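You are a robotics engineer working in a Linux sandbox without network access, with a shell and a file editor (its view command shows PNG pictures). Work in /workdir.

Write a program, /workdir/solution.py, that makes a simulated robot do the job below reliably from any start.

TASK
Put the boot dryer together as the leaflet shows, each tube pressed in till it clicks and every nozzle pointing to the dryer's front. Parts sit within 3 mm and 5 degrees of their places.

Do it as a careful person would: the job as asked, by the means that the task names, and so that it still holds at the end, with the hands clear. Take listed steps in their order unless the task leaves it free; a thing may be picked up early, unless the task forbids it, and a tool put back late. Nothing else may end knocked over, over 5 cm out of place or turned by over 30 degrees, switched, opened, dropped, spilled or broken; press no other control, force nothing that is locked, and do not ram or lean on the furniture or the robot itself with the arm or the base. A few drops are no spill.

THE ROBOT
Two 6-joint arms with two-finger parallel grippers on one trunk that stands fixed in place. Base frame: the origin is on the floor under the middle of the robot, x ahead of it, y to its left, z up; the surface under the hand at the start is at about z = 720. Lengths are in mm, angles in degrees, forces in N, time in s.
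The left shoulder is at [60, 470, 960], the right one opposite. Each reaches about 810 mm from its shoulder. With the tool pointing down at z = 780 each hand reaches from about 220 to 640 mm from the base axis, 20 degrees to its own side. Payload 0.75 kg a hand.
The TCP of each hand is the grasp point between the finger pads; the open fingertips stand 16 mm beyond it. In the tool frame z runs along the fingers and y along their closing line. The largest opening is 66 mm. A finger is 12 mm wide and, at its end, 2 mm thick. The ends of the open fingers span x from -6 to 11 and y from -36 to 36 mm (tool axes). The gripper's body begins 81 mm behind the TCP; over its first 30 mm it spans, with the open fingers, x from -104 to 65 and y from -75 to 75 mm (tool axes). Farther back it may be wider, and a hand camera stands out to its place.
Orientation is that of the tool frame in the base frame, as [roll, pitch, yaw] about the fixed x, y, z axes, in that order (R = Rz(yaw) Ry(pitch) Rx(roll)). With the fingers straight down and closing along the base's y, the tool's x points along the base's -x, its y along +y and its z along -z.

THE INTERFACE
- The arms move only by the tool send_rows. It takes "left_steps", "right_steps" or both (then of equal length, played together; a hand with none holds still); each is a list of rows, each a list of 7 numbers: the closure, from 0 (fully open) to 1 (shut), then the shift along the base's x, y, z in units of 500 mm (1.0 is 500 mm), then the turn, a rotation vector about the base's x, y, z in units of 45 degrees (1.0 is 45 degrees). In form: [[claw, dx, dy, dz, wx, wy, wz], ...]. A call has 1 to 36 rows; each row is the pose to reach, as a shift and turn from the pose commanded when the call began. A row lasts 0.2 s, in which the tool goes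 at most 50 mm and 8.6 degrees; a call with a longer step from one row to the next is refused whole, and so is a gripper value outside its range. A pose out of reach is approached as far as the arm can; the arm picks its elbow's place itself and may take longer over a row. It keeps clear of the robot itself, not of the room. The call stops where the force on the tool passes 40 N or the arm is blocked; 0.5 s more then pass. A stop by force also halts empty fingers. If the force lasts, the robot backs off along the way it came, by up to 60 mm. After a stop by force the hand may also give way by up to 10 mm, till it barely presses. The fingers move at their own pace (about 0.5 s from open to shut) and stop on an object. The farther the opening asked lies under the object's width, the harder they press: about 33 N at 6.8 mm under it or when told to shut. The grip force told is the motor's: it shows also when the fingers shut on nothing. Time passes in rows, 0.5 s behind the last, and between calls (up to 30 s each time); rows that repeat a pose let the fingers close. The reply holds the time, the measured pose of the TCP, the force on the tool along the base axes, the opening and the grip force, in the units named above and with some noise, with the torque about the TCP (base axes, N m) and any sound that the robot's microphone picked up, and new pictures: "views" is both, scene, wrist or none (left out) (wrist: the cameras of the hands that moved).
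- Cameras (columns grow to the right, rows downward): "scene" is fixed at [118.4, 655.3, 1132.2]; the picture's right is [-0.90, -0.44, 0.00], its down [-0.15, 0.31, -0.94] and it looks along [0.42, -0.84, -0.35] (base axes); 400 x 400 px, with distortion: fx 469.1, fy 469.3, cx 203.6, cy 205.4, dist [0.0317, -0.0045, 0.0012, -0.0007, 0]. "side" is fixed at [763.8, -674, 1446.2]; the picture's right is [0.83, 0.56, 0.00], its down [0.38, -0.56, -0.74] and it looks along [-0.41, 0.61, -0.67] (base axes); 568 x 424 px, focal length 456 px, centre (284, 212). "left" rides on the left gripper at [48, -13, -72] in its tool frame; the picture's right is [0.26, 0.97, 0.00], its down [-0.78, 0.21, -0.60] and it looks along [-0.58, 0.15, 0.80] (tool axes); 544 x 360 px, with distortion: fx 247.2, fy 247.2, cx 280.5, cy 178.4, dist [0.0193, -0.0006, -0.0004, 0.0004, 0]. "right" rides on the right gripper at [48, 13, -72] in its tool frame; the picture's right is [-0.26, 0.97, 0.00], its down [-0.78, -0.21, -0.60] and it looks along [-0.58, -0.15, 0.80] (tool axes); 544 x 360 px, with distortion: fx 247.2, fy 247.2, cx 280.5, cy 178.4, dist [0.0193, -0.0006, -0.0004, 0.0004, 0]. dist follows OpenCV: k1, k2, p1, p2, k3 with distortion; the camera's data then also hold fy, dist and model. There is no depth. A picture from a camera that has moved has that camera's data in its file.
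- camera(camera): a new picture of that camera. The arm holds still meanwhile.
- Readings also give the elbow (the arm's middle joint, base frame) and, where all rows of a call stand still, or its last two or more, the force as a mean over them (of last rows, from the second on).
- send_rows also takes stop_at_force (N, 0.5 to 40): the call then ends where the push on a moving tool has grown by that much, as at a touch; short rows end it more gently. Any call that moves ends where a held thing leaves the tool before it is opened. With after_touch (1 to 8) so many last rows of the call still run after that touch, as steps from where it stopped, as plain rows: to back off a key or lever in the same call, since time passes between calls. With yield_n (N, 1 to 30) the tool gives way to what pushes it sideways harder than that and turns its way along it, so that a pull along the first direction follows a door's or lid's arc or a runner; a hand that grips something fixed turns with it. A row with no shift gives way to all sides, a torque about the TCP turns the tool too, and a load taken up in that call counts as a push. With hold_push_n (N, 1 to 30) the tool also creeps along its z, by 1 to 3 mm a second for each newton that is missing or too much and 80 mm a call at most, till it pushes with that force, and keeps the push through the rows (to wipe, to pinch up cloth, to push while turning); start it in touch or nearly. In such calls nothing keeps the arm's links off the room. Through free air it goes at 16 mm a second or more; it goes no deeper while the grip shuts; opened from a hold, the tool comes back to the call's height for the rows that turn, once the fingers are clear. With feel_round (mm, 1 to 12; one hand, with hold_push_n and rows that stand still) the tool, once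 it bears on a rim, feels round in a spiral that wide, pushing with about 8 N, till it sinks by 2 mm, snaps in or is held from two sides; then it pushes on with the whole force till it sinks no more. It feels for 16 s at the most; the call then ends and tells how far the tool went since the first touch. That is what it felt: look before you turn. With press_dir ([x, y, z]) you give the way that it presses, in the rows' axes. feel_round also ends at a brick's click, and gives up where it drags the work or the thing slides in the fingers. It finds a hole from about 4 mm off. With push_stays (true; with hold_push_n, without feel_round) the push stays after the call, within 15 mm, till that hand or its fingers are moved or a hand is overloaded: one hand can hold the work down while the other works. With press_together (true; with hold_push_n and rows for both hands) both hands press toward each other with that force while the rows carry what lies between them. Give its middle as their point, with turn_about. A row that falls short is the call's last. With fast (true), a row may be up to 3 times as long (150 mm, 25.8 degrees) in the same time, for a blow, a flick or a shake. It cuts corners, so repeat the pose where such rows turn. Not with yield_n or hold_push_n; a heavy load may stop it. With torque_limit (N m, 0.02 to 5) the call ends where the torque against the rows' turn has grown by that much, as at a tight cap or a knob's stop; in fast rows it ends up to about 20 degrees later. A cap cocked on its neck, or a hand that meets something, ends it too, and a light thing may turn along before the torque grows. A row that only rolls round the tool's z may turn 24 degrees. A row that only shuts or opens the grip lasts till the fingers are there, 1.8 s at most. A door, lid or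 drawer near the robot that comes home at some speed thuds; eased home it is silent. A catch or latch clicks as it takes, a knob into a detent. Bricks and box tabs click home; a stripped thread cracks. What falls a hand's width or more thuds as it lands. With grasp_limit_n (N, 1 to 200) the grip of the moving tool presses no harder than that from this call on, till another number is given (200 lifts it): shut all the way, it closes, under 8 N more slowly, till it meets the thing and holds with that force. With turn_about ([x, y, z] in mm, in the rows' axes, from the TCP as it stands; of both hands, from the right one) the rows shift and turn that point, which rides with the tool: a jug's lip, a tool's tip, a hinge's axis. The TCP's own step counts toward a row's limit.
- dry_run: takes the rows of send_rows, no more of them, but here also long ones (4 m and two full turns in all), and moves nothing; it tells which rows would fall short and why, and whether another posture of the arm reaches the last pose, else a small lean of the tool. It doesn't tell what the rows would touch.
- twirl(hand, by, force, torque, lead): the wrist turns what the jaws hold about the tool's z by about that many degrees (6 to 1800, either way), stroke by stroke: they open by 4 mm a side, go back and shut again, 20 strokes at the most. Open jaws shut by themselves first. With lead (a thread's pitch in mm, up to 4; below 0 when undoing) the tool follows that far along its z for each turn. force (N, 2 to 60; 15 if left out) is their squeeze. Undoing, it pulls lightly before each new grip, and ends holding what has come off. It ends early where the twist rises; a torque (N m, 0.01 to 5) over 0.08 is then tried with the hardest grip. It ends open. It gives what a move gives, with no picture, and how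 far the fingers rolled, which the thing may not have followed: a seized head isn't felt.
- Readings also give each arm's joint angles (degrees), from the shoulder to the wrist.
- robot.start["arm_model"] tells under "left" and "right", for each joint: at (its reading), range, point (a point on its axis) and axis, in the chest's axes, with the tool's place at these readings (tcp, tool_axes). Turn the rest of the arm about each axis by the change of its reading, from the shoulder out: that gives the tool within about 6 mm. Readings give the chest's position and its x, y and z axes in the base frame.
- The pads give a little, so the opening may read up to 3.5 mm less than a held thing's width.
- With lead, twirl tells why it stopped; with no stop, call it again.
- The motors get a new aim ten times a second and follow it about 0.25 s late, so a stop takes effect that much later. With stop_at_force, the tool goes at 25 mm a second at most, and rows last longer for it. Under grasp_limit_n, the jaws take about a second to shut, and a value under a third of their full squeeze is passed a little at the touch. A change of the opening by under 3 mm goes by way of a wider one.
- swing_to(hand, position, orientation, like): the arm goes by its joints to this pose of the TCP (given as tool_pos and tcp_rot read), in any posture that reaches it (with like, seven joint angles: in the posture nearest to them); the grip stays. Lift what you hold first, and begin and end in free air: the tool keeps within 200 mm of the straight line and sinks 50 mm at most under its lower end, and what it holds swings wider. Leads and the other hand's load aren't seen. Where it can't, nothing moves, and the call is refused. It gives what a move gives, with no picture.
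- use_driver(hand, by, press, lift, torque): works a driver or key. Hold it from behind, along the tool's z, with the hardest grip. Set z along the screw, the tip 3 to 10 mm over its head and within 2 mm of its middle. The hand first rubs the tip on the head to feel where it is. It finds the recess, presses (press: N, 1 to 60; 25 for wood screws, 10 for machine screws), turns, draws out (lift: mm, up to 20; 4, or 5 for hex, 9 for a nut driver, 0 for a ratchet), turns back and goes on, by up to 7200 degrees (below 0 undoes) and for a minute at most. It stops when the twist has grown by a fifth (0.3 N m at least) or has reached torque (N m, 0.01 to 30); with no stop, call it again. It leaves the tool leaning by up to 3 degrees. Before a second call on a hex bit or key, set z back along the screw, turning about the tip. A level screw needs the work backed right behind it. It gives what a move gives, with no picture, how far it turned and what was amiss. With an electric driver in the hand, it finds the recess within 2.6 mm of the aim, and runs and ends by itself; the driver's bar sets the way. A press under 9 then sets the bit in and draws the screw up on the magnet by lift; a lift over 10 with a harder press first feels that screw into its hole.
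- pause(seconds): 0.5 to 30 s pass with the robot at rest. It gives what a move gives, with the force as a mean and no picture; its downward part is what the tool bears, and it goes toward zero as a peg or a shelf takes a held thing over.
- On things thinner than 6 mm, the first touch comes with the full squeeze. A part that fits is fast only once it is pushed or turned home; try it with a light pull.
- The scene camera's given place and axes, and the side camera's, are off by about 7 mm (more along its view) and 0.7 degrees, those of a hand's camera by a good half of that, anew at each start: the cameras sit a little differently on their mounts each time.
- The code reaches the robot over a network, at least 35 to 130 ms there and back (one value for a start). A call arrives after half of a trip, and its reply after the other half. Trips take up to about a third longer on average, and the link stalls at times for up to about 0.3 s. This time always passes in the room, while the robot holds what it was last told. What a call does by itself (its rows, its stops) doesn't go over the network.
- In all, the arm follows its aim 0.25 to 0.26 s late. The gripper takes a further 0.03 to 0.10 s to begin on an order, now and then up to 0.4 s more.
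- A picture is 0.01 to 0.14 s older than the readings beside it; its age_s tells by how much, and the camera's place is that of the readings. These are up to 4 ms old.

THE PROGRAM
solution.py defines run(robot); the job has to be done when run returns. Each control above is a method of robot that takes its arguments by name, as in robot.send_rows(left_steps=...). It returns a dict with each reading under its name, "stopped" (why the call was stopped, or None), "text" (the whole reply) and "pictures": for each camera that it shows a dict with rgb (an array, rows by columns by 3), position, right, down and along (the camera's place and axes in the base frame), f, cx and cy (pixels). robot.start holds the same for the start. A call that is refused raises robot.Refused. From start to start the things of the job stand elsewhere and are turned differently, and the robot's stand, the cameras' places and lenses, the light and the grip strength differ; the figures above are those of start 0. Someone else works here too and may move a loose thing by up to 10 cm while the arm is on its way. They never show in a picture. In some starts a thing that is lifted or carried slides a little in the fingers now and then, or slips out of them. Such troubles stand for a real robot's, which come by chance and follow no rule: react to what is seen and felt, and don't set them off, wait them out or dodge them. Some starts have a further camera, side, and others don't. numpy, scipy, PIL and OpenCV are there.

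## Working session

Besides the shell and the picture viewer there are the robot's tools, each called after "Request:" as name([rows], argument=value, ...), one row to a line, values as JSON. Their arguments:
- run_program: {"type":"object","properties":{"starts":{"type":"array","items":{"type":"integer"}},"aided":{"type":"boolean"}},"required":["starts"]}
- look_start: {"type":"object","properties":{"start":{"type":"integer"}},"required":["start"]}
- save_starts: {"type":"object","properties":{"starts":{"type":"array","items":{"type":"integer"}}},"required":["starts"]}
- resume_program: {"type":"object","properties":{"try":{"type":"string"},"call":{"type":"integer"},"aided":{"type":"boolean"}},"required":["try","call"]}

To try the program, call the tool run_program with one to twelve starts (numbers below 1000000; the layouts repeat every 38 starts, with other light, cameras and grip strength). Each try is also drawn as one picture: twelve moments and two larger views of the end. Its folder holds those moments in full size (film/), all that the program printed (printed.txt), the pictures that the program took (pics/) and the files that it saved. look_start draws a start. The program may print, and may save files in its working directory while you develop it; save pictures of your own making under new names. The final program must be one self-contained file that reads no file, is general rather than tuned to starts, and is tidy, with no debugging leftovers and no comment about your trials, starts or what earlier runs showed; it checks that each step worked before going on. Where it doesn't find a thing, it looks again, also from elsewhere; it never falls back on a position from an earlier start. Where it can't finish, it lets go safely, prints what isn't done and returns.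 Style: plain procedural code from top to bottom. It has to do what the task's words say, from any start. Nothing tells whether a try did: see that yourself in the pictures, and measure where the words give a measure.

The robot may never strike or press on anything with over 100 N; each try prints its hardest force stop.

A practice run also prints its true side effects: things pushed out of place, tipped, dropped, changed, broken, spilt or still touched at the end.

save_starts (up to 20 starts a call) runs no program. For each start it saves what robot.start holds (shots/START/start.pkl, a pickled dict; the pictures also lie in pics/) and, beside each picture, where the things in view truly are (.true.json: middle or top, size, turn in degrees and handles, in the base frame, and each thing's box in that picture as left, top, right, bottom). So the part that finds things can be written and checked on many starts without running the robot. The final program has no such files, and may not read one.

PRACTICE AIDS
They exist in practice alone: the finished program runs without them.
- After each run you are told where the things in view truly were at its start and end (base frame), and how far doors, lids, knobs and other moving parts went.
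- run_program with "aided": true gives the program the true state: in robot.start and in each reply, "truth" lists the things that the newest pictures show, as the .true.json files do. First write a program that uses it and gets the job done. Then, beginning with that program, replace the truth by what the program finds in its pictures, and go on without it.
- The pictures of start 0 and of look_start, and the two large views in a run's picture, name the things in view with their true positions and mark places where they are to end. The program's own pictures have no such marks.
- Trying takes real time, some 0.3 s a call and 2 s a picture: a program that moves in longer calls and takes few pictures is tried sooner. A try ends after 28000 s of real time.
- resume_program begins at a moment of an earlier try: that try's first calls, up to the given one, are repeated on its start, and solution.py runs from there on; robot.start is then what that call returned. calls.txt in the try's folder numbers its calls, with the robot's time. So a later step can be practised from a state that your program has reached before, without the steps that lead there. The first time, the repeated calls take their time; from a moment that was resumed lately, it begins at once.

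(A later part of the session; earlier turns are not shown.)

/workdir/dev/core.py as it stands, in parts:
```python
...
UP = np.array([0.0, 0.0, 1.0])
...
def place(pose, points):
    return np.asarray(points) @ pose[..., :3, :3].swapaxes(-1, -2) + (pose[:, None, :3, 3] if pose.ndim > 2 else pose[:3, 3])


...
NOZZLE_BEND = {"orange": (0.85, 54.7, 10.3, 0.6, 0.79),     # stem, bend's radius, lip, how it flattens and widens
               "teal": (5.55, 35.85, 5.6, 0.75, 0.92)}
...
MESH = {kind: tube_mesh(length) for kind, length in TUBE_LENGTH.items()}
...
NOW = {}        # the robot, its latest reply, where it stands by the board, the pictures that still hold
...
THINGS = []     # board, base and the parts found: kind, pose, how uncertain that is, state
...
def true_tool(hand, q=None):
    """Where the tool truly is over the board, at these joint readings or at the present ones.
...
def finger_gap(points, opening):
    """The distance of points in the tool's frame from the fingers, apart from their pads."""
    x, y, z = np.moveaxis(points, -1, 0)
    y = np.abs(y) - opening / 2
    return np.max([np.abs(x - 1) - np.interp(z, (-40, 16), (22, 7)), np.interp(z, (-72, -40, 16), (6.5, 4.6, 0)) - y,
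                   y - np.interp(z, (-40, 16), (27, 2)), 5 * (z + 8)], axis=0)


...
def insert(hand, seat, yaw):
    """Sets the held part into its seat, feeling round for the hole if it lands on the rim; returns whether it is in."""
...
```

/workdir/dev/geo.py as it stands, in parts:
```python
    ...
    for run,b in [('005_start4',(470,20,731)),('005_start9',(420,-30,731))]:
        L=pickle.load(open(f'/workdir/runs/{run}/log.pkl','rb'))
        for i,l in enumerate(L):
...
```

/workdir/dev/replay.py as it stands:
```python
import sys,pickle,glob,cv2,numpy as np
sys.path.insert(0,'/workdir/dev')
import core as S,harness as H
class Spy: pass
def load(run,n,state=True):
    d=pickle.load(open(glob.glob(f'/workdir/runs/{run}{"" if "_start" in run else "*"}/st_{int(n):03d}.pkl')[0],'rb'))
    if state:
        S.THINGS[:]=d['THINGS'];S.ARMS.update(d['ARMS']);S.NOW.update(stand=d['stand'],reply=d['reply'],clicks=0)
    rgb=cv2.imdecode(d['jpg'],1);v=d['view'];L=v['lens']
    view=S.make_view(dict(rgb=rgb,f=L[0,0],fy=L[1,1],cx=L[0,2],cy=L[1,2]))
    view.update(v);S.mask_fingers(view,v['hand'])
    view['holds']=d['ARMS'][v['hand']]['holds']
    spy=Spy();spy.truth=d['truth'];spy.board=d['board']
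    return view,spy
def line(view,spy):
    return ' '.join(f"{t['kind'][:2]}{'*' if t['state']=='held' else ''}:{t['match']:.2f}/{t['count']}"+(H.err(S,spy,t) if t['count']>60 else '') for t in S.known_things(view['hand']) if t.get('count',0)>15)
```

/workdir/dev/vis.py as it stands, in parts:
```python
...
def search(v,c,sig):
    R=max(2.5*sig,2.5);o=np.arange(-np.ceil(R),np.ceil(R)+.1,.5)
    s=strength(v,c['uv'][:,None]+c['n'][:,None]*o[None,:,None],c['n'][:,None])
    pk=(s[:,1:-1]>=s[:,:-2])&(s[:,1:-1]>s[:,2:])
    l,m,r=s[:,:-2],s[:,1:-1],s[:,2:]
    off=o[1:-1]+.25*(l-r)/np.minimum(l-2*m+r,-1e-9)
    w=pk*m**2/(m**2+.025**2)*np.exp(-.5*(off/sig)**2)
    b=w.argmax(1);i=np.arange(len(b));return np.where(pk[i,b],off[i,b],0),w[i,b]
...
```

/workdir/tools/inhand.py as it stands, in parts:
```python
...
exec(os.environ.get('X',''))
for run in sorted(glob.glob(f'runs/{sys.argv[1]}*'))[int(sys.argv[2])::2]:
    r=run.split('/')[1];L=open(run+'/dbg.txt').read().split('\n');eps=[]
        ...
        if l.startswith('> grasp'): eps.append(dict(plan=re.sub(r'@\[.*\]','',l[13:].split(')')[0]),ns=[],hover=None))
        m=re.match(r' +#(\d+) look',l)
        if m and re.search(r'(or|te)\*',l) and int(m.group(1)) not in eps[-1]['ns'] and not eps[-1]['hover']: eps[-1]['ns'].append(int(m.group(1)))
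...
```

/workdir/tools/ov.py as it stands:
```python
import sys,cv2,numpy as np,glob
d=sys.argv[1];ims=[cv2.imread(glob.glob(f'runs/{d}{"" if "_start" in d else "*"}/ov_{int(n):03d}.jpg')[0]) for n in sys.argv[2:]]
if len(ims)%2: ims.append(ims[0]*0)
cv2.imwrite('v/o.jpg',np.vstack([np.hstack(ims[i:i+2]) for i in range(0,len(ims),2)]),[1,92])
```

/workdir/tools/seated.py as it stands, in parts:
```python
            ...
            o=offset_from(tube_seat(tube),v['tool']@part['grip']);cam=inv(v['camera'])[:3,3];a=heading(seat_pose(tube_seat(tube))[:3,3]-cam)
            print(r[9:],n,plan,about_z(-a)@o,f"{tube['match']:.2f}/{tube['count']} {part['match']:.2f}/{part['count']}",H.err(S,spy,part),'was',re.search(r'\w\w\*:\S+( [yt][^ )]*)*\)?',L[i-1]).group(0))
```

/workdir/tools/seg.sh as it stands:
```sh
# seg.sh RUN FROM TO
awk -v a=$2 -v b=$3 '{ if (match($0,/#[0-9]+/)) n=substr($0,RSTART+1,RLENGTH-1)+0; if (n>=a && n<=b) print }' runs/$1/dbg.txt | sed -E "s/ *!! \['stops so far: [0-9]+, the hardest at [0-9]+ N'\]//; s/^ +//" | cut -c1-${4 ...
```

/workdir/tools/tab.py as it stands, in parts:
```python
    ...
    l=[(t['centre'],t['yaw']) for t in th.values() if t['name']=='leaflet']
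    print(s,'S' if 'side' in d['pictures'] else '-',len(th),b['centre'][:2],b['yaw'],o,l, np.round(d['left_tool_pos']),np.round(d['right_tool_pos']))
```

```bash
cd /workdir; python tools/ov.py 013_start18 189 191 198 215
```

```text
(no output)
```

View /workdir/v/o.jpg

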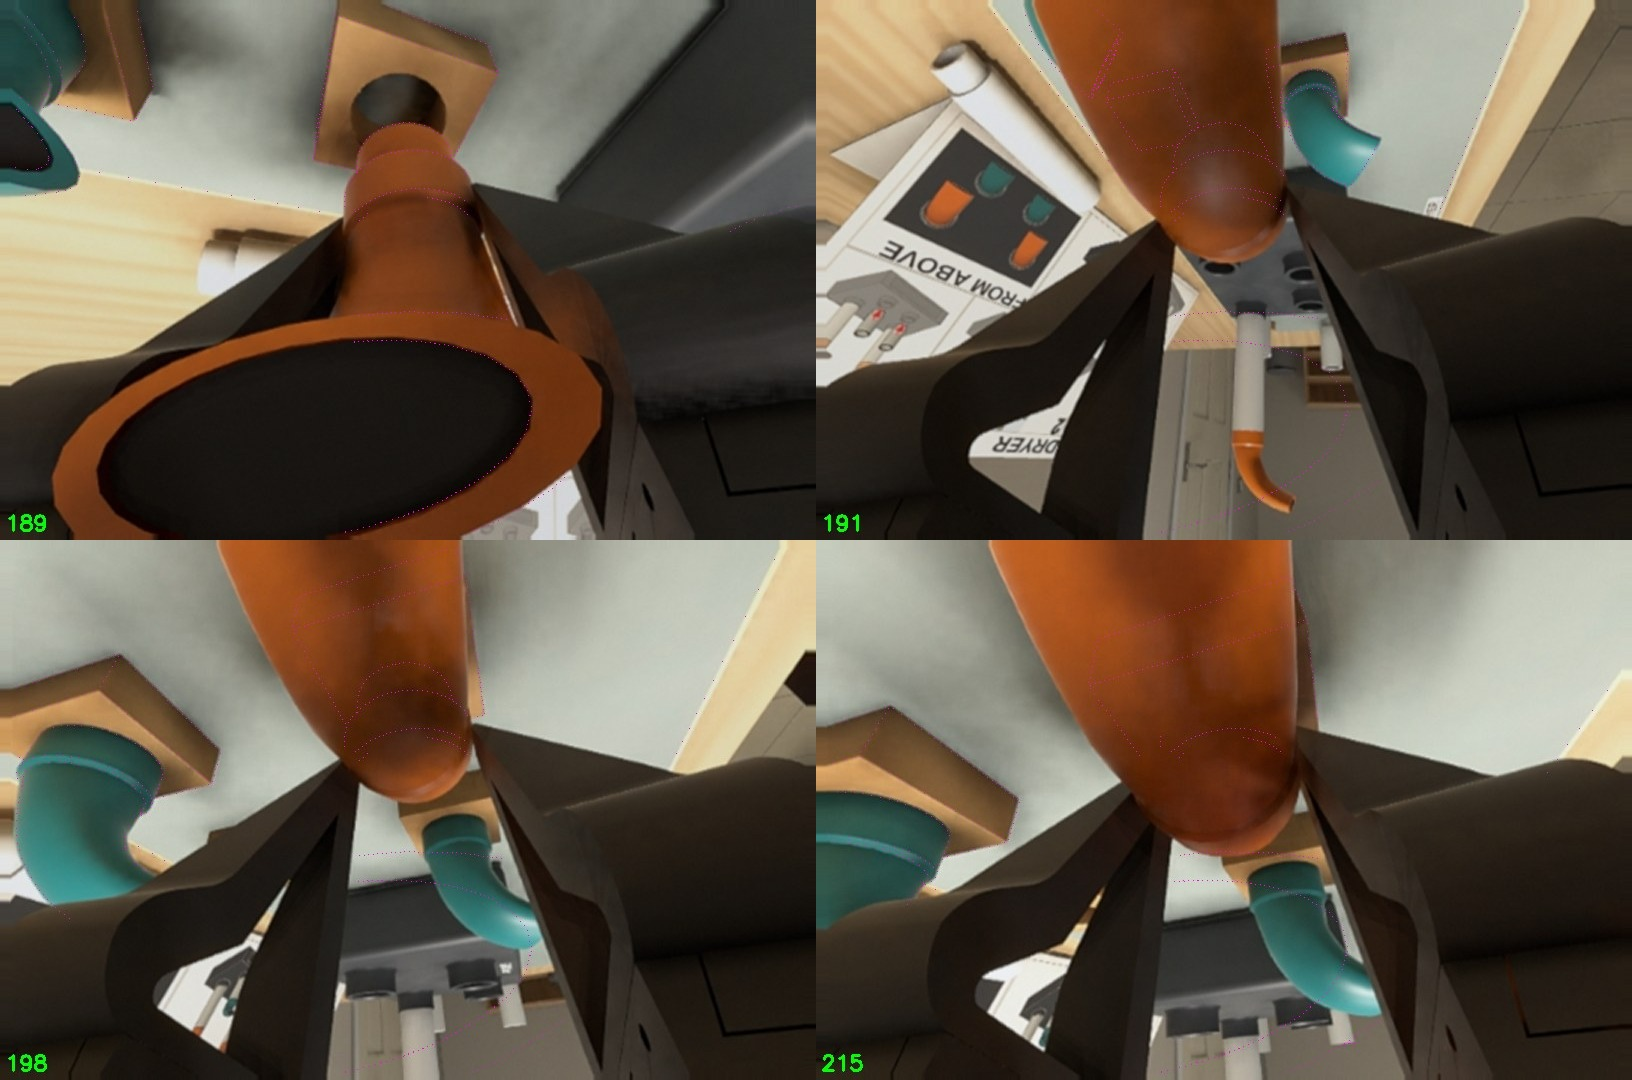

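```bash
cd /workdir; grep -E "FAILED (is_there|check_load|lift|settle)|hover.*False" runs/013*/dbg.txt | cut -c6-150 | grep -v start17 | head -50; sh tools/seg.sh 013_start4 92 135 200
```

```text
013_start1/dbg.txt: !! FAILED check_load right 2
013_start14/dbg.txt: !! FAILED check_load right 2
013_start18/dbg.txt: < hover right seat[41.9 -75.4 197.9] 330 = False [0.9 -2.9 46.0] 
013_start18/dbg.txt: !! FAILED is_there view orange@[-58.4 -314.3 -0.3]
013_start23/dbg.txt: < hover left seat[-39.9 -45.4 58.5] 320 = False [-2.5 0.4 34.6] 
013_start29/dbg.txt: < hover right seat[41.3 -75.7 198.3] 0 = False [1.3 -4.3 36.7] 
013_start36/dbg.txt: !! FAILED settle right [53.1 -217.0 33.0]y45t180 2.50
013_start36/dbg.txt: !! FAILED check_load right 2
013_start36/dbg.txt: !! FAILED check_load right 2
013_start4/dbg.txt: !! FAILED check_load right 2
013_start4/dbg.txt: !! FAILED check_load right 2
013_start7/dbg.txt: !! FAILED is_there view long@[40.3 -76.5 58.0]
013_start7/dbg.txt: < hover right seat[41.0 -76.6 197.9] 0 = False [-2.9 -3.0 51.9] 
013_start7/dbg.txt: !! FAILED is_there view long@[19.6 -89.0 48.6]
013_start7/dbg.txt: !! FAILED is_there view long@[19.6 -89.0 48.6]
013_start7/dbg.txt: !! FAILED is_there view long@[19.6 -89.0 48.6]
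013_start7/dbg.txt: !! FAILED is_there view orange@[121.0 -93.7 138.2]
013_start9/dbg.txt: !! FAILED is_there view long@[32.9 -73.5 58.4]
013_start9/dbg.txt: < hover right seat[32.8 -73.5 198.3] 0 = False [-0.2 -0.7 51.5] 
013_start9/dbg.txt: !! FAILED is_there view long@[23.2 -70.9 58.3]
013_start9/dbg.txt: !! FAILED is_there view long@[23.2 -70.9 58.3]
013_start9/dbg.txt: !! FAILED is_there view long@[23.2 -70.9 58.3]
013_start9/dbg.txt: !! FAILED is_there view long@[23.2 -70.9 58.3]
013_start9/dbg.txt: !! FAILED is_there view long@[23.2 -70.9 58.3]
013_start9/dbg.txt: !! FAILED is_there view long@[23.2 -70.9 58.3]
013_start9/dbg.txt: !! FAILED is_there view long@[23.2 -70.9 58.3]
013_start9/dbg.txt: !! FAILED is_there view long@[23.2 -70.9 58.3]
013_start9/dbg.txt: !! FAILED is_there view long@[23.2 -70.9 58.3]
013_start9/dbg.txt: !! FAILED is_there view long@[23.2 -70.9 58.3]
013_start9/dbg.txt: !! FAILED is_there view long@[23.2 -70.9 58.3]
013_start9/dbg.txt: !! FAILED is_there view long@[23.2 -70.9 58.3]
013_start9/dbg.txt: !! FAILED is_there view long@[23.2 -70.9 58.3]
013_start9/dbg.txt: !! FAILED is_there view long@[23.2 -70.9 58.3]
013_start9/dbg.txt: !! FAILED is_there view orange@[20.2 -76.4 193.7]
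#92 look l  [-0.0 0.2 -0.0 0.0 -0.0 0.0] bo:0.78/27 ba:0.78/95(-0,0,0 y0.2) sh:0.69/121(-1,0,0) lo:0.68/178(-1,0,-1)
< fill seat[41.7 75.5 58.3] long = long@[41.4 75.4 58.3]  
> fill seat[41.4 75.4 198.2] orange cpu 61
> grasp plan(3.2 right orange@[-59.9 -319.4 3.2] h32 t60 rel30) cpu 65
#93 mv l 184.3 26 [277.0 469.1 1139.1] F [4.2 -1.0 4.8] w 66.1 q [  0 -34 107   1  92   1]  
#94 mv r 190.4 27 [334.4 -349.0 959.7] F [0.5 -1.4 3.4] w 66.1 q [ -11   -8  140   67   67 -150]  
#95 look r  [0.2 3.6 -1.7 0.3 -0.1 0.1] bo:0.73/62 ba:0.70/174(-0,0,0 y0.2) lo:0.69/72(-0,1,-1) sh:0.63/21 lo:0.73/62(-0,0,-1) sh:0.63/40
#96 mv r 193.4 8 [403.2 -368.5 798.7] F [-5.5 0.8 4.9] w 66.1 q [ -12   35  121   68   66 -152]  
#97 look r  [-2.2 -1.9 -0.2 -0.0 -0.0 -0.1] bo:0.76/332 ba:0.75/42 lo:0.75/55 or:0.81/301(-1,-0,0 y0.4) lo:0.94/19 or:0.77/102(0,0,0 y-0.3) te:0.75/77(0,0,0 y-0.4)
#98 mv r 196.2 4 [411.0 -338.5 778.7] F [-5.8 -0.5 4.9] w 66.1 q [  -7   39  118   72   64 -152]  
#99 look r  [0.1 -0.2 -0.1 0.0 0.1 0.1] bo:0.72/312 ba:0.74/37 lo:0.75/58 or:0.83/362(-0,0,0 y0.6) lo:0.83/16 or:0.85/96(0,0,0 y-0.0) te:0.65/75(0,0,0 y-0.4)
#100 mv r 198.4 4 [410.0 -309.5 763.9] F [-5.3 -1.6 5.5] w 66.1 q [  -2   41  118   77   62 -154]  
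#101 look r  [-0.3 -0.1 -0.5 -0.1 -0.0 0.1] bo:0.52/287 ba:0.79/24 lo:0.69/53 or:0.66/246(-0,1,0 y0.6) or:0.87/83(0,0,0 y-0.1) te:0.67/35
#102 mv r 200.5 3 [410.2 -309.4 762.8] F [-6.4 -1.2 5.7] w 49.6 q [  -2   41  118   77   62 -155]  
!! FAILED check_load right 2
> let_go right cpu 71
#103 mv r 202.8 3 [410.2 -309.4 762.9] F [-2.6 -0.4 0.6] w 66.0 q [  -2   41  118   77   62 -155]  
#104 mv r 204.8 7 [412.3 -365.4 795.7] F [1.1 -0.1 -6.9] w 66.0 q [ -11   36  118   68   67 -150]  
> survey 2 cpu 71
> look_over [-59.8 -319.2 30.0] -9.38 cpu 71
#105 mv r 213.2 33 [346.3 -287.4 1000.1] F [0.7 0.3 -5.8] w 66.0 q [ 32  -2 104   0  79  43]  
#106 mv r 214.2 2 [346.4 -284.6 1002.6] F [8.6 4.9 1.9] w 66.0 q [ 33  -3 105   0  78  46]  
#107 look r  [-0.3 -0.2 0.3 0.0 -0.1 -0.1] bo:0.79/269 te:0.74/118(0,0,1 y0.1) or:0.68/33 te:0.71/103(0,0,0 y-0.1)
> look_over [-59.8 -319.2 30.0] 60.62 cpu 73
#108 mv r 219.0 14 [376.0 -353.1 1002.0] F [4.1 0.9 -1.3] w 66.0 q [ 19  -3 105   2  78 -38]  
#109 mv r 220.0 2 [377.0 -352.6 1000.3] F [6.2 2.0 4.2] w 66.0 q [ 20  -3 105   0  77 -38]  
#110 look r  [-0.1 0.6 0.1 0.0 -0.1 -0.0] bo:0.80/388 ba:0.75/195 lo:0.78/89(-0,0,-0) sh:0.65/27 te:0.76/109(0,0,1 y0.1) lo:0.85/40 or:0.64/103(-0,0,0 y-0.1) te:0.75/112(0,0,0 y0.1)
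finds orange 144 cpu 76 0.74[-58.7 -319.6 1.8]y61t0 0.69[-58.9 -319.4 3.6]y63t1 0.25[-61.2 -319.0 2.8]y100t2
< survey 2 = True  
> grasp plan(3.7 right orange@[-58.7 -319.6 1.8] h30 t60 rel30) cpu 81
#111 mv r 232.7 17 [335.0 -348.0 961.5] F [7.5 -2.5 -0.4] w 66.0 q [ -10   -9  140   67   67 -149]  
#112 look r  [0.1 0.1 -0.2 0.1 -0.0 -0.0] bo:0.67/61 ba:0.69/176(-0,0,0 y0.2) lo:0.63/73(-0,0,-0) sh:0.57/22 lo:0.74/61(-0,0,-1) sh:0.63/39
#113 mv r 235.7 9 [409.9 -362.2 792.8] F [-5.6 1.8 4.6] w 66.0 q [ -10   36  119   68   66 -150]  
#114 look r  [0.0 -0.1 0.2 0.0 -0.0 0.0] bo:0.74/340 ba:0.78/37 lo:0.75/63(-0,0,-0) or:0.80/309(-0,-1,0 y0.3) lo:0.93/25 or:0.84/100(0,0,0 y-0.1) te:0.70/77(0,0,0 y0.1)
#115 mv r 238.3 4 [410.6 -332.8 777.0] F [-5.3 0.8 5.3] w 66.0 q [  -6   39  118   72   64 -152]  
#116 look r  [0.2 -0.2 -0.2 0.0 0.0 -0.0] bo:0.71/308 ba:0.80/33 lo:0.75/59 or:0.82/383(-0,-0,0 y0.2) or:0.85/92(0,0,0 y0.0) te:0.63/77(0,0,0 y0.1)
#117 mv r 240.5 4 [411.9 -304.9 762.4] F [-5.0 -1.7 5.0] w 66.0 q [  -1   42  117   77   62 -154]  
#118 look r  [0.1 0.4 -0.3 0.0 -0.0 0.0] bo:0.50/291 ba:0.74/26 lo:0.66/66(-0,0,-0) or:0.71/236(-0,-1,0 y0.2) or:0.84/84(0,0,0 y0.0) te:0.68/35
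#119 mv r 242.6 3 [410.5 -304.5 761.8] F [-6.9 -2.6 6.5] w 49.8 q [  -1   42  117   77   62 -154]  
!! FAILED check_load right 2
> let_go right cpu 85
#120 mv r 244.0 3 [413.0 -304.6 762.0] F [-3.4 -1.2 3.7] w 65.9 q [  -1   42  117   77   62 -154]  
#121 mv r 246.0 7 [414.0 -363.2 793.4] F [-1.0 1.6 -8.1] w 65.9 q [ -10   37  117   67   67 -151]  
> survey 2 cpu 86
> look_over [-58.7 -319.2 30.0] -9.45 cpu 86
#122 mv r 254.4 33 [349.2 -286.1 1001.0] F [0.8 0.0 -5.6] w 65.9 q [ 32  -1 103   0  79  44]  
#123 mv r 255.3 2 [348.0 -285.8 1002.4] F [8.8 4.6 2.7] w 65.9 q [ 32  -3 104   0  78  45]  
#124 look r  [-0.0 -0.2 0.0 0.0 -0.0 -0.0] bo:0.78/267 te:0.75/117(-0,0,1 y0.1) or:0.61/32 te:0.73/102(0,0,0 y0.2)
> look_over [-58.7 -319.2 30.0] 60.55 cpu 87
#125 mv r 260.2 14 [375.9 -352.3 1001.3] F [-3.6 -0.3 -4.0] w 65.9 q [ 19  -3 105   2  78 -38]  
#126 mv r 261.2 2 [378.1 -352.6 1001.2] F [0.4 -0.1 0.3] w 65.9 q [ 20  -3 105   0  78 -38]  
#127 look r  [-0.2 0.1 0.1 -0.0 -0.0 -0.0] bo:0.80/385 ba:0.75/194 lo:0.80/89(-0,0,-0) sh:0.72/26 te:0.78/108(0,0,1 y0.0) lo:0.84/40 or:0.65/102(-0,0,0 y0.0) te:0.74/112(0,0,0 y0.3)
finds orange 144 cpu 91 0.76[-59.1 -319.6 2.1]y62t0 0.73[-58.9 -319.7 2.1]y63t0 0.25[-60.3 -318.5 2.8]y99t3
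< survey 2 = True  
> grasp plan(4.0 right orange@[-59.1 -319.6 2.1] h34 t70 rel30) cpu 96
#128 mv r 274.1 18 [348.4 -354.9 966.4] F [1.5 0.1 4.2] w 65.9 q [ -14    0  135   68   77 -154]  
#129 look r  [-0.0 0.3 -0.2 -0.0 0.0 0.0] bo:0.78/49 ba:0.69/129(-0,0,0 y0.2) lo:0.67/71(-0,0,-0) sh:0.68/19 lo:0.75/62(-0,0,-1) sh:0.62/38
#130 mv r 277.0 9 [410.2 -371.3 787.6] F [-5.7 1.1 5.0] w 65.9 q [ -14   44  114   68   76 -154]  
#131 look r  [0.0 0.2 0.1 -0.1 0.0 0.1] bo:0.68/304 ba:0.86/35 lo:0.71/59 or:0.86/288(0,0,0 y0.8) lo:0.87/25 or:0.80/107(-0,1,0 y0.1) te:0.68/77(0,0,0 y0.2)
#132 mv r 279.5 4 [413.2 -339.4 777.7] F [-5.7 -0.5 5.6] w 65.9 q [  -9   46  113   72   75 -156]  
#133 look r  [-0.1 -0.4 -0.2 0.0 -0.1 0.0] bo:0.71/279 ba:0.83/28 lo:0.79/59 or:0.84/351(0,0,0 y0.7) lo:0.90/25 or:0.80/109(-0,1,0 y0.1) te:0.69/93(0,0,0 y0.2)
#134 mv r 281.6 4 [411.7 -311.7 764.9] F [0.7 -1.3 3.2] w 65.9 q [  -4   48  113   76   73 -159]  
#135 look r  [-0.2 -0.3 -0.1 0.1 0.1 0.1] bo:0.68/229 ba:0.72/18 lo:0.79/59 or:0.78/346(0,0,0 y0.7) or:0.83/107(-0,1,0 y0.1) te:0.71/57
```

```bash
cd /workdir; cat > tools/closing.py <<'E'
import sys;sys.path.insert(0,'/workdir/dev')
from replay import *
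from core import *
import re,os
def dense(m,n=3):
    f=m['points'][m['faces']];s=np.linspace(0,1,n,endpoint=False)[:,None,None]
    return (f[:,0]*(1-s)+f[:,3]*s).reshape(-1,3)
for run in sorted(glob.glob(f'runs/{sys.argv[1]}*')):
    r=run.split('/')[1];L=open(run+'/dbg.txt').read().split('\n');plan=None
    for i,l in enumerate(L):
        if l.startswith('> grasp'): plan=re.sub(r'@\[.*\]','',l[13:].split(')')[0]);kind=plan.split()[2];at=np.array(re.search(r'@\[(.*)\]',l).group(1).split(),float)
        m=re.match(r' +#(\d+) look',l)
        if m: last=int(m.group(1))
        m=re.match(r' +#(\d+) mv.* w ([\d.]+)',l)
        if plan and m and float(m.group(2))<60 and kind in NOZZLE_BEND:
            n=int(m.group(1));v,spy=load(r,last);t=min([t for t in THINGS if t['kind']==kind],key=lambda t:norm(t['pose'][:3,3]-at));hand=v['hand']
            log=pickle.load(open(run+'/log.pkl','rb'));NOW['reply']=log[n-2][2] if 'left_tool_pos' in log[n-2][2] else NOW['reply']
            g=inv(true_tool(hand))@t['pose'];P=dense(MESH[kind]);P=place(g,P[P[:,2]>33]);c=place(g,[24*UP])[0];P[:,1]-=c[1]
            gp=np.minimum(finger_gap(P,37),finger_gap(P,50));k=gp.argmin();wide=np.abs(P[:,1])>24
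            far=P[wide];j=far[:,0].argmin() if len(far) else None
            nxt=re.search(r'\*:\S+( [yt][^ )]*)*\)?',L[i+1]);print(r[9:],n,plan,'w',m.group(2),f'gap {gp[k]:.1f} at',P[k],'lowest outside',far[j] if j is not None else '',nxt.group(0) if nxt else '');plan=None
E
python tools/closing.py 013 | sort -k5,5 -k7,7 -k8,8 | grep -v "teal.*t40 rel0"
```

```text
36 187 4.1 right orange h30 t0 rel-170 w 35.3 gap -1.0 at [-19.8 -24.2 -43.1] lowest outside [-47.2 -24.3 -49.2] *:0.81/110(-0,-0,1 y-0.7 t2/1)
23 141 8.2 right orange h38 t10 rel180 w 35.7 gap 2.2 at [-4.8 -18.3 -7.7] lowest outside  *:0.78/168(-1,1,0 y0.7 t6/6)
0 141 4.0 right orange h38 t20 rel0 w 35.6 gap 2.2 at [-5.1 -18.3 -8.2] lowest outside  *:0.72/299(0,-0,-1 y1.1 t2/0)
1 140 10.0 right orange h38 t20 rel0 w 35.6 gap 2.2 at [-3.7 18.3 -7.8] lowest outside  *:0.76/303(-0,-0,-1 y-0.7)
14 152 10.5 right orange h38 t20 rel0 w 35.6 gap 2.1 at [-4.7 18.4 -7.9] lowest outside  *:0.81/217(-0,0,-1 y-2.1)
16 179 3.9 right orange h38 t20 rel0 w 35.7 gap 2.1 at [1.1 -18.4 -8.9] lowest outside  *:0.67/313(-0,0,-0 y0.1 t1/1)
17 136 5.9 right orange h38 t20 rel0 w 35.4 gap 2.1 at [-2.4 -18.4 -8.6] lowest outside  *:0.48/246(1,-1,-2 y0.1 t2/0)
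18 186 10.5 right orange h38 t20 rel0 w 35.9 gap 2.2 at [-4.5 18.3 -8.1] lowest outside  *:0.80/304(351,17,0 y-0.5)
29 132 9.8 right orange h38 t20 rel0 w 35.5 gap 2.1 at [1.8 18.3 -7.8] lowest outside  *:0.35/230(-1,0,-1 y0.1)
4 178 10.2 right orange h38 t20 rel0 w 35.7 gap 2.2 at [-2.1 -18.3 -8.2] lowest outside  *:0.66/308(-1,-0,0 y-0.5)
7 307 9.3 right orange h38 t20 rel0 w 35.6 gap 2.2 at [-1.3 -18.2 -7.6] lowest outside  *:0.78/291(1,-0,-1 y-1.1)
9 174 4.6 right orange h38 t20 rel0 w 35.9 gap 2.2 at [-3.3 18.3 -8.2] lowest outside  *:0.78/236(-1,-0,-1 y-1.7)
36 98 6.2 right orange h38 t30 rel0 w 35.5 gap 2.1 at [-6.6 -18.5 -9.4] lowest outside  *:0.50/207(1,2,-2 y-4.3 t3/1)
16 103 2.8 right orange h38 t40 rel0 w 35.4 gap 2.0 at [-9.9 18.5 -8.2] lowest outside  *:0.75/108(-0,-1,-0 y0.1)
9 214 0.4 right orange h31 t50 rel100 w 35.5 gap 1.7 at [-19.8 20.6 -29.8] lowest outside [-66.9 45.9 -14.5] *:0.64/165(1,-2,-1 y0.1 t2/3)
36 139 0.4 left orange h30 t60 rel-100 w 35.4 gap 4.0 at [-16.0 -16.5 -8.7] lowest outside [-69.4 -46.0 -3.5] *:0.71/169(-0,0,-0 y-1.1 t1/0)
7 432 6.1 right orange h34 t60 rel-170 w 35.4 gap 2.2 at [-14.0 -18.2 -7.9] lowest outside [-73.4 -26.4 12.6] *:0.69/184(-0,-1,-1 y7.7 t65/65)
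1 179 1.3 right orange h36 t60 rel0 w 35.8 gap 2.5 at [-15.2 -18.7 -9.0] lowest outside  *:0.72/158(1,-2,0 y0.6)
23 181 1.1 right orange h36 t60 rel0 w 35.7 gap 2.7 at [-14.0 -17.9 -8.9] lowest outside  *:0.66/168(-0,-2,0 y-0.6 t1/0)
29 172 1.1 right orange h36 t60 rel0 w 35.8 gap 2.7 at [-13.1 17.9 -9.3] lowest outside  *:0.64/183(-0,-2,0 y0.4 t2/0)
4 219 1.3 right orange h36 t60 rel0 w 35.6 gap 2.8 at [-12.1 -17.7 -7.6] lowest outside  *:0.77/172(0,-2,0 y0.9)
23 100 2.3 right orange h32 t60 rel10 w 35.2 gap 2.5 at [-23.5 24.7 -61.2] lowest outside [-36.6 24.1 -50.6] *:0.67/151(-2,-0,-1 y-2.6 t2/0)
7 472 0.6 right orange h30 t60 rel100 w 35.4 gap 4.4 at [-16.9 16.3 -10.2] lowest outside [-70.4 45.4 -5.1] *:0.66/142(-1,-0,-1 y1.0 t1/0)
4 102 3.2 right orange h32 t60 rel30 w 49.6 gap 1.1 at [-22.1 26.4 -57.4] lowest outside [-43.4 25.1 -39.1] 
4 119 3.7 right orange h30 t60 rel30 w 49.8 gap 0.7 at [-21.7 26.5 -61.6] lowest outside [-43.0 25.1 -43.3] 
9 102 5.8 right orange h32 t60 rel30 w 36.3 gap -0.8 at [-20.2 26.4 -56.6] lowest outside [-41.6 25.0 -38.4] *:0.78/176(-1,-2,-0 y-1.6 t4/4)
14 116 3.8 right orange h32 t60 rel40 w 36.0 gap -0.0 at [-21.0 24.6 -59.4] lowest outside [-44.7 28.2 -34.4] *:0.78/168(-1,-3,0 y-2.0 t4/5)
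14 99 4.2 right orange h32 t60 rel40 w 50.8 gap 2.8 at [-23.8 24.2 -59.8] lowest outside [-47.4 28.2 -34.8] 
1 104 4.7 right orange h32 t60 rel50 w 35.9 gap 2.3 at [-23.3 29.7 -57.9] lowest outside [-47.2 32.2 -27.7] *:0.74/163(0,-2,-0 y-1.9 t2/4)
17 96 6.1 right orange h32 t60 rel50 w 36.0 gap 3.0 at [-24.0 30.3 -57.4] lowest outside [-47.8 30.3 -29.6] *:0.72/160(0,-1,-0 y-1.5 t1/3)
18 100 6.6 right orange h30 t60 rel50 w 35.7 gap 3.9 at [-16.9 16.7 -10.0] lowest outside [-49.6 30.3 -35.2] *:0.78/172(-0,-2,-1 y-1.8 t4/5)
29 100 3.7 right orange h32 t60 rel50 w 36.2 gap 3.4 at [-24.4 30.2 -59.6] lowest outside [-48.1 30.4 -31.7] *:0.75/175(-0,-2,-0 y-2.3 t2/4)
0 104 2.7 right orange h34 t60 rel60 w 35.2 gap 2.6 at [-23.5 21.4 -39.6] lowest outside [-49.4 41.9 -31.7] *:0.77/168(-0,-1,-0 y-3.2 t5/7)
14 235 0.4 left orange h29 t70 rel0 w 34.9 gap 2.9 at [-14.9 -17.6 -8.8] lowest outside  *:0.85/176(-2,-1,-1 y-0.7)
14 269 0.4 left orange h29 t70 rel0 w 35.3 gap 3.5 at [-14.9 -17.4 -7.3] lowest outside  *:0.78/213(-0,-0,-1 y-0.0)
16 141 0.4 right orange h29 t70 rel0 w 35.5 gap 3.8 at [-15.7 17.5 -7.2] lowest outside  *:0.84/184(-3,0,-1 y0.5)
4 255 0.4 right orange h29 t70 rel0 w 35.6 gap 2.9 at [-14.0 17.5 -7.6] lowest outside  *:0.89/175(-2,1,-1 y0.1)
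9 138 0.4 left orange h29 t70 rel0 w 35.6 gap 4.6 at [-16.9 -16.0 -9.3] lowest outside  *:0.80/200(-2,-1,-1 y-0.3 t5/4)
17 178 0.4 right orange h29 t70 rel20 w 35.3 gap 3.5 at [-14.4 -17.0 -7.5] lowest outside [-50.2 24.9 -48.2] *:0.71/169(0,-2,-1 y-1.3)
7 395 0.4 right orange h29 t70 rel20 w 35.8 gap 3.7 at [-16.2 -16.9 -8.2] lowest outside [-49.6 24.6 -47.3] *:0.71/135(-1,-3,-1 y-1.3)
18 145 0.4 left orange h29 t70 rel30 w 35.5 gap 4.1 at [-15.3 -16.3 -7.8] lowest outside [-52.5 25.1 -42.6] *:0.80/176(-2,-1,-2 y0.2 t1/0)
4 136 4.0 right orange h34 t70 rel30 w 35.4 gap 5.7 at [-18.1 -14.8 -8.3] lowest outside [-49.9 24.4 -35.4] *:0.75/185(1,1,1 y0.5)
14 193 0.5 right orange h28 t80 rel20 w 35.3 gap 5.8 at [-17.3 -15.8 -6.8] lowest outside [-59.2 25.2 -47.6] *:0.53/200(-1,-0,-0 y-2.5 t1/0)
36 387 7.6 right teal h35 t20 rel180 w 35.5 gap 2.1 at [-17.2 -19.4 -20.4] lowest outside  *:0.74/182(1,-0,1 y0.4)
14 425 0.4 left teal h31 t50 rel0 w 35.2 gap 2.2 at [-13.9 -18.4 -9.0] lowest outside  *:0.69/304(1,0,-1 y0.4 t1/0)
0 293 0.4 left teal h30 t60 rel0 w 35.4 gap 2.1 at [-13.5 18.4 -7.6] lowest outside  *:0.84/271(1,-2,-1 y0.4 t0/1)
4 371 1.9 right teal h34 t60 rel0 w 35.8 gap 2.1 at [-21.6 20.7 -35.6] lowest outside  *:0.80/415(-1,1,0 y0.1 t2/0)
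29 293 2.5 right teal h32 t60 rel10 w 35.2 gap 0.7 at [-20.9 23.6 -37.0] lowest outside [-28.5 24.2 -35.0] *:0.78/414(-1,0,-0 y1.3 t2/0)
1 298 2.8 right teal h30 t60 rel20 w 49.8 gap -0.2 at [-20.1 23.2 -38.9] lowest outside [-33.4 24.8 -33.2] 
1 316 3.2 right teal h32 t60 rel20 w 35.5 gap 0.3 at [-19.8 23.3 -34.1] lowest outside [-33.1 24.8 -28.4] *:0.77/306(-0,-1,-0 y0.9 t2/1)
23 341 0.4 left teal h29 t70 rel-20 w 35.2 gap 4.2 at [-12.2 16.3 -8.1] lowest outside [-40.9 -24.5 -33.0] *:0.85/300(-2,-0,-1 y-0.1 t1/0)
36 345 0.4 left teal h29 t70 rel-30 w 35.4 gap 4.1 at [-16.5 16.7 -7.7] lowest outside [-43.7 -24.2 -29.4] *:0.80/306(-1,0,-0 y-0.5 t1/0)
29 374 0.4 right teal h29 t70 rel10 w 35.3 gap 4.1 at [-16.3 -16.5 -10.2] lowest outside [-37.5 24.1 -33.6] *:0.80/393(-1,-1,-1 y0.3 t1/0)
16 414 0.9 right teal h29 t70 rel80 w 35.3 gap 5.9 at [-17.9 14.7 -9.5] lowest outside [-51.0 32.7 -3.8] *:0.70/171(-2,-3,0 y-0.3 t2/0)
```

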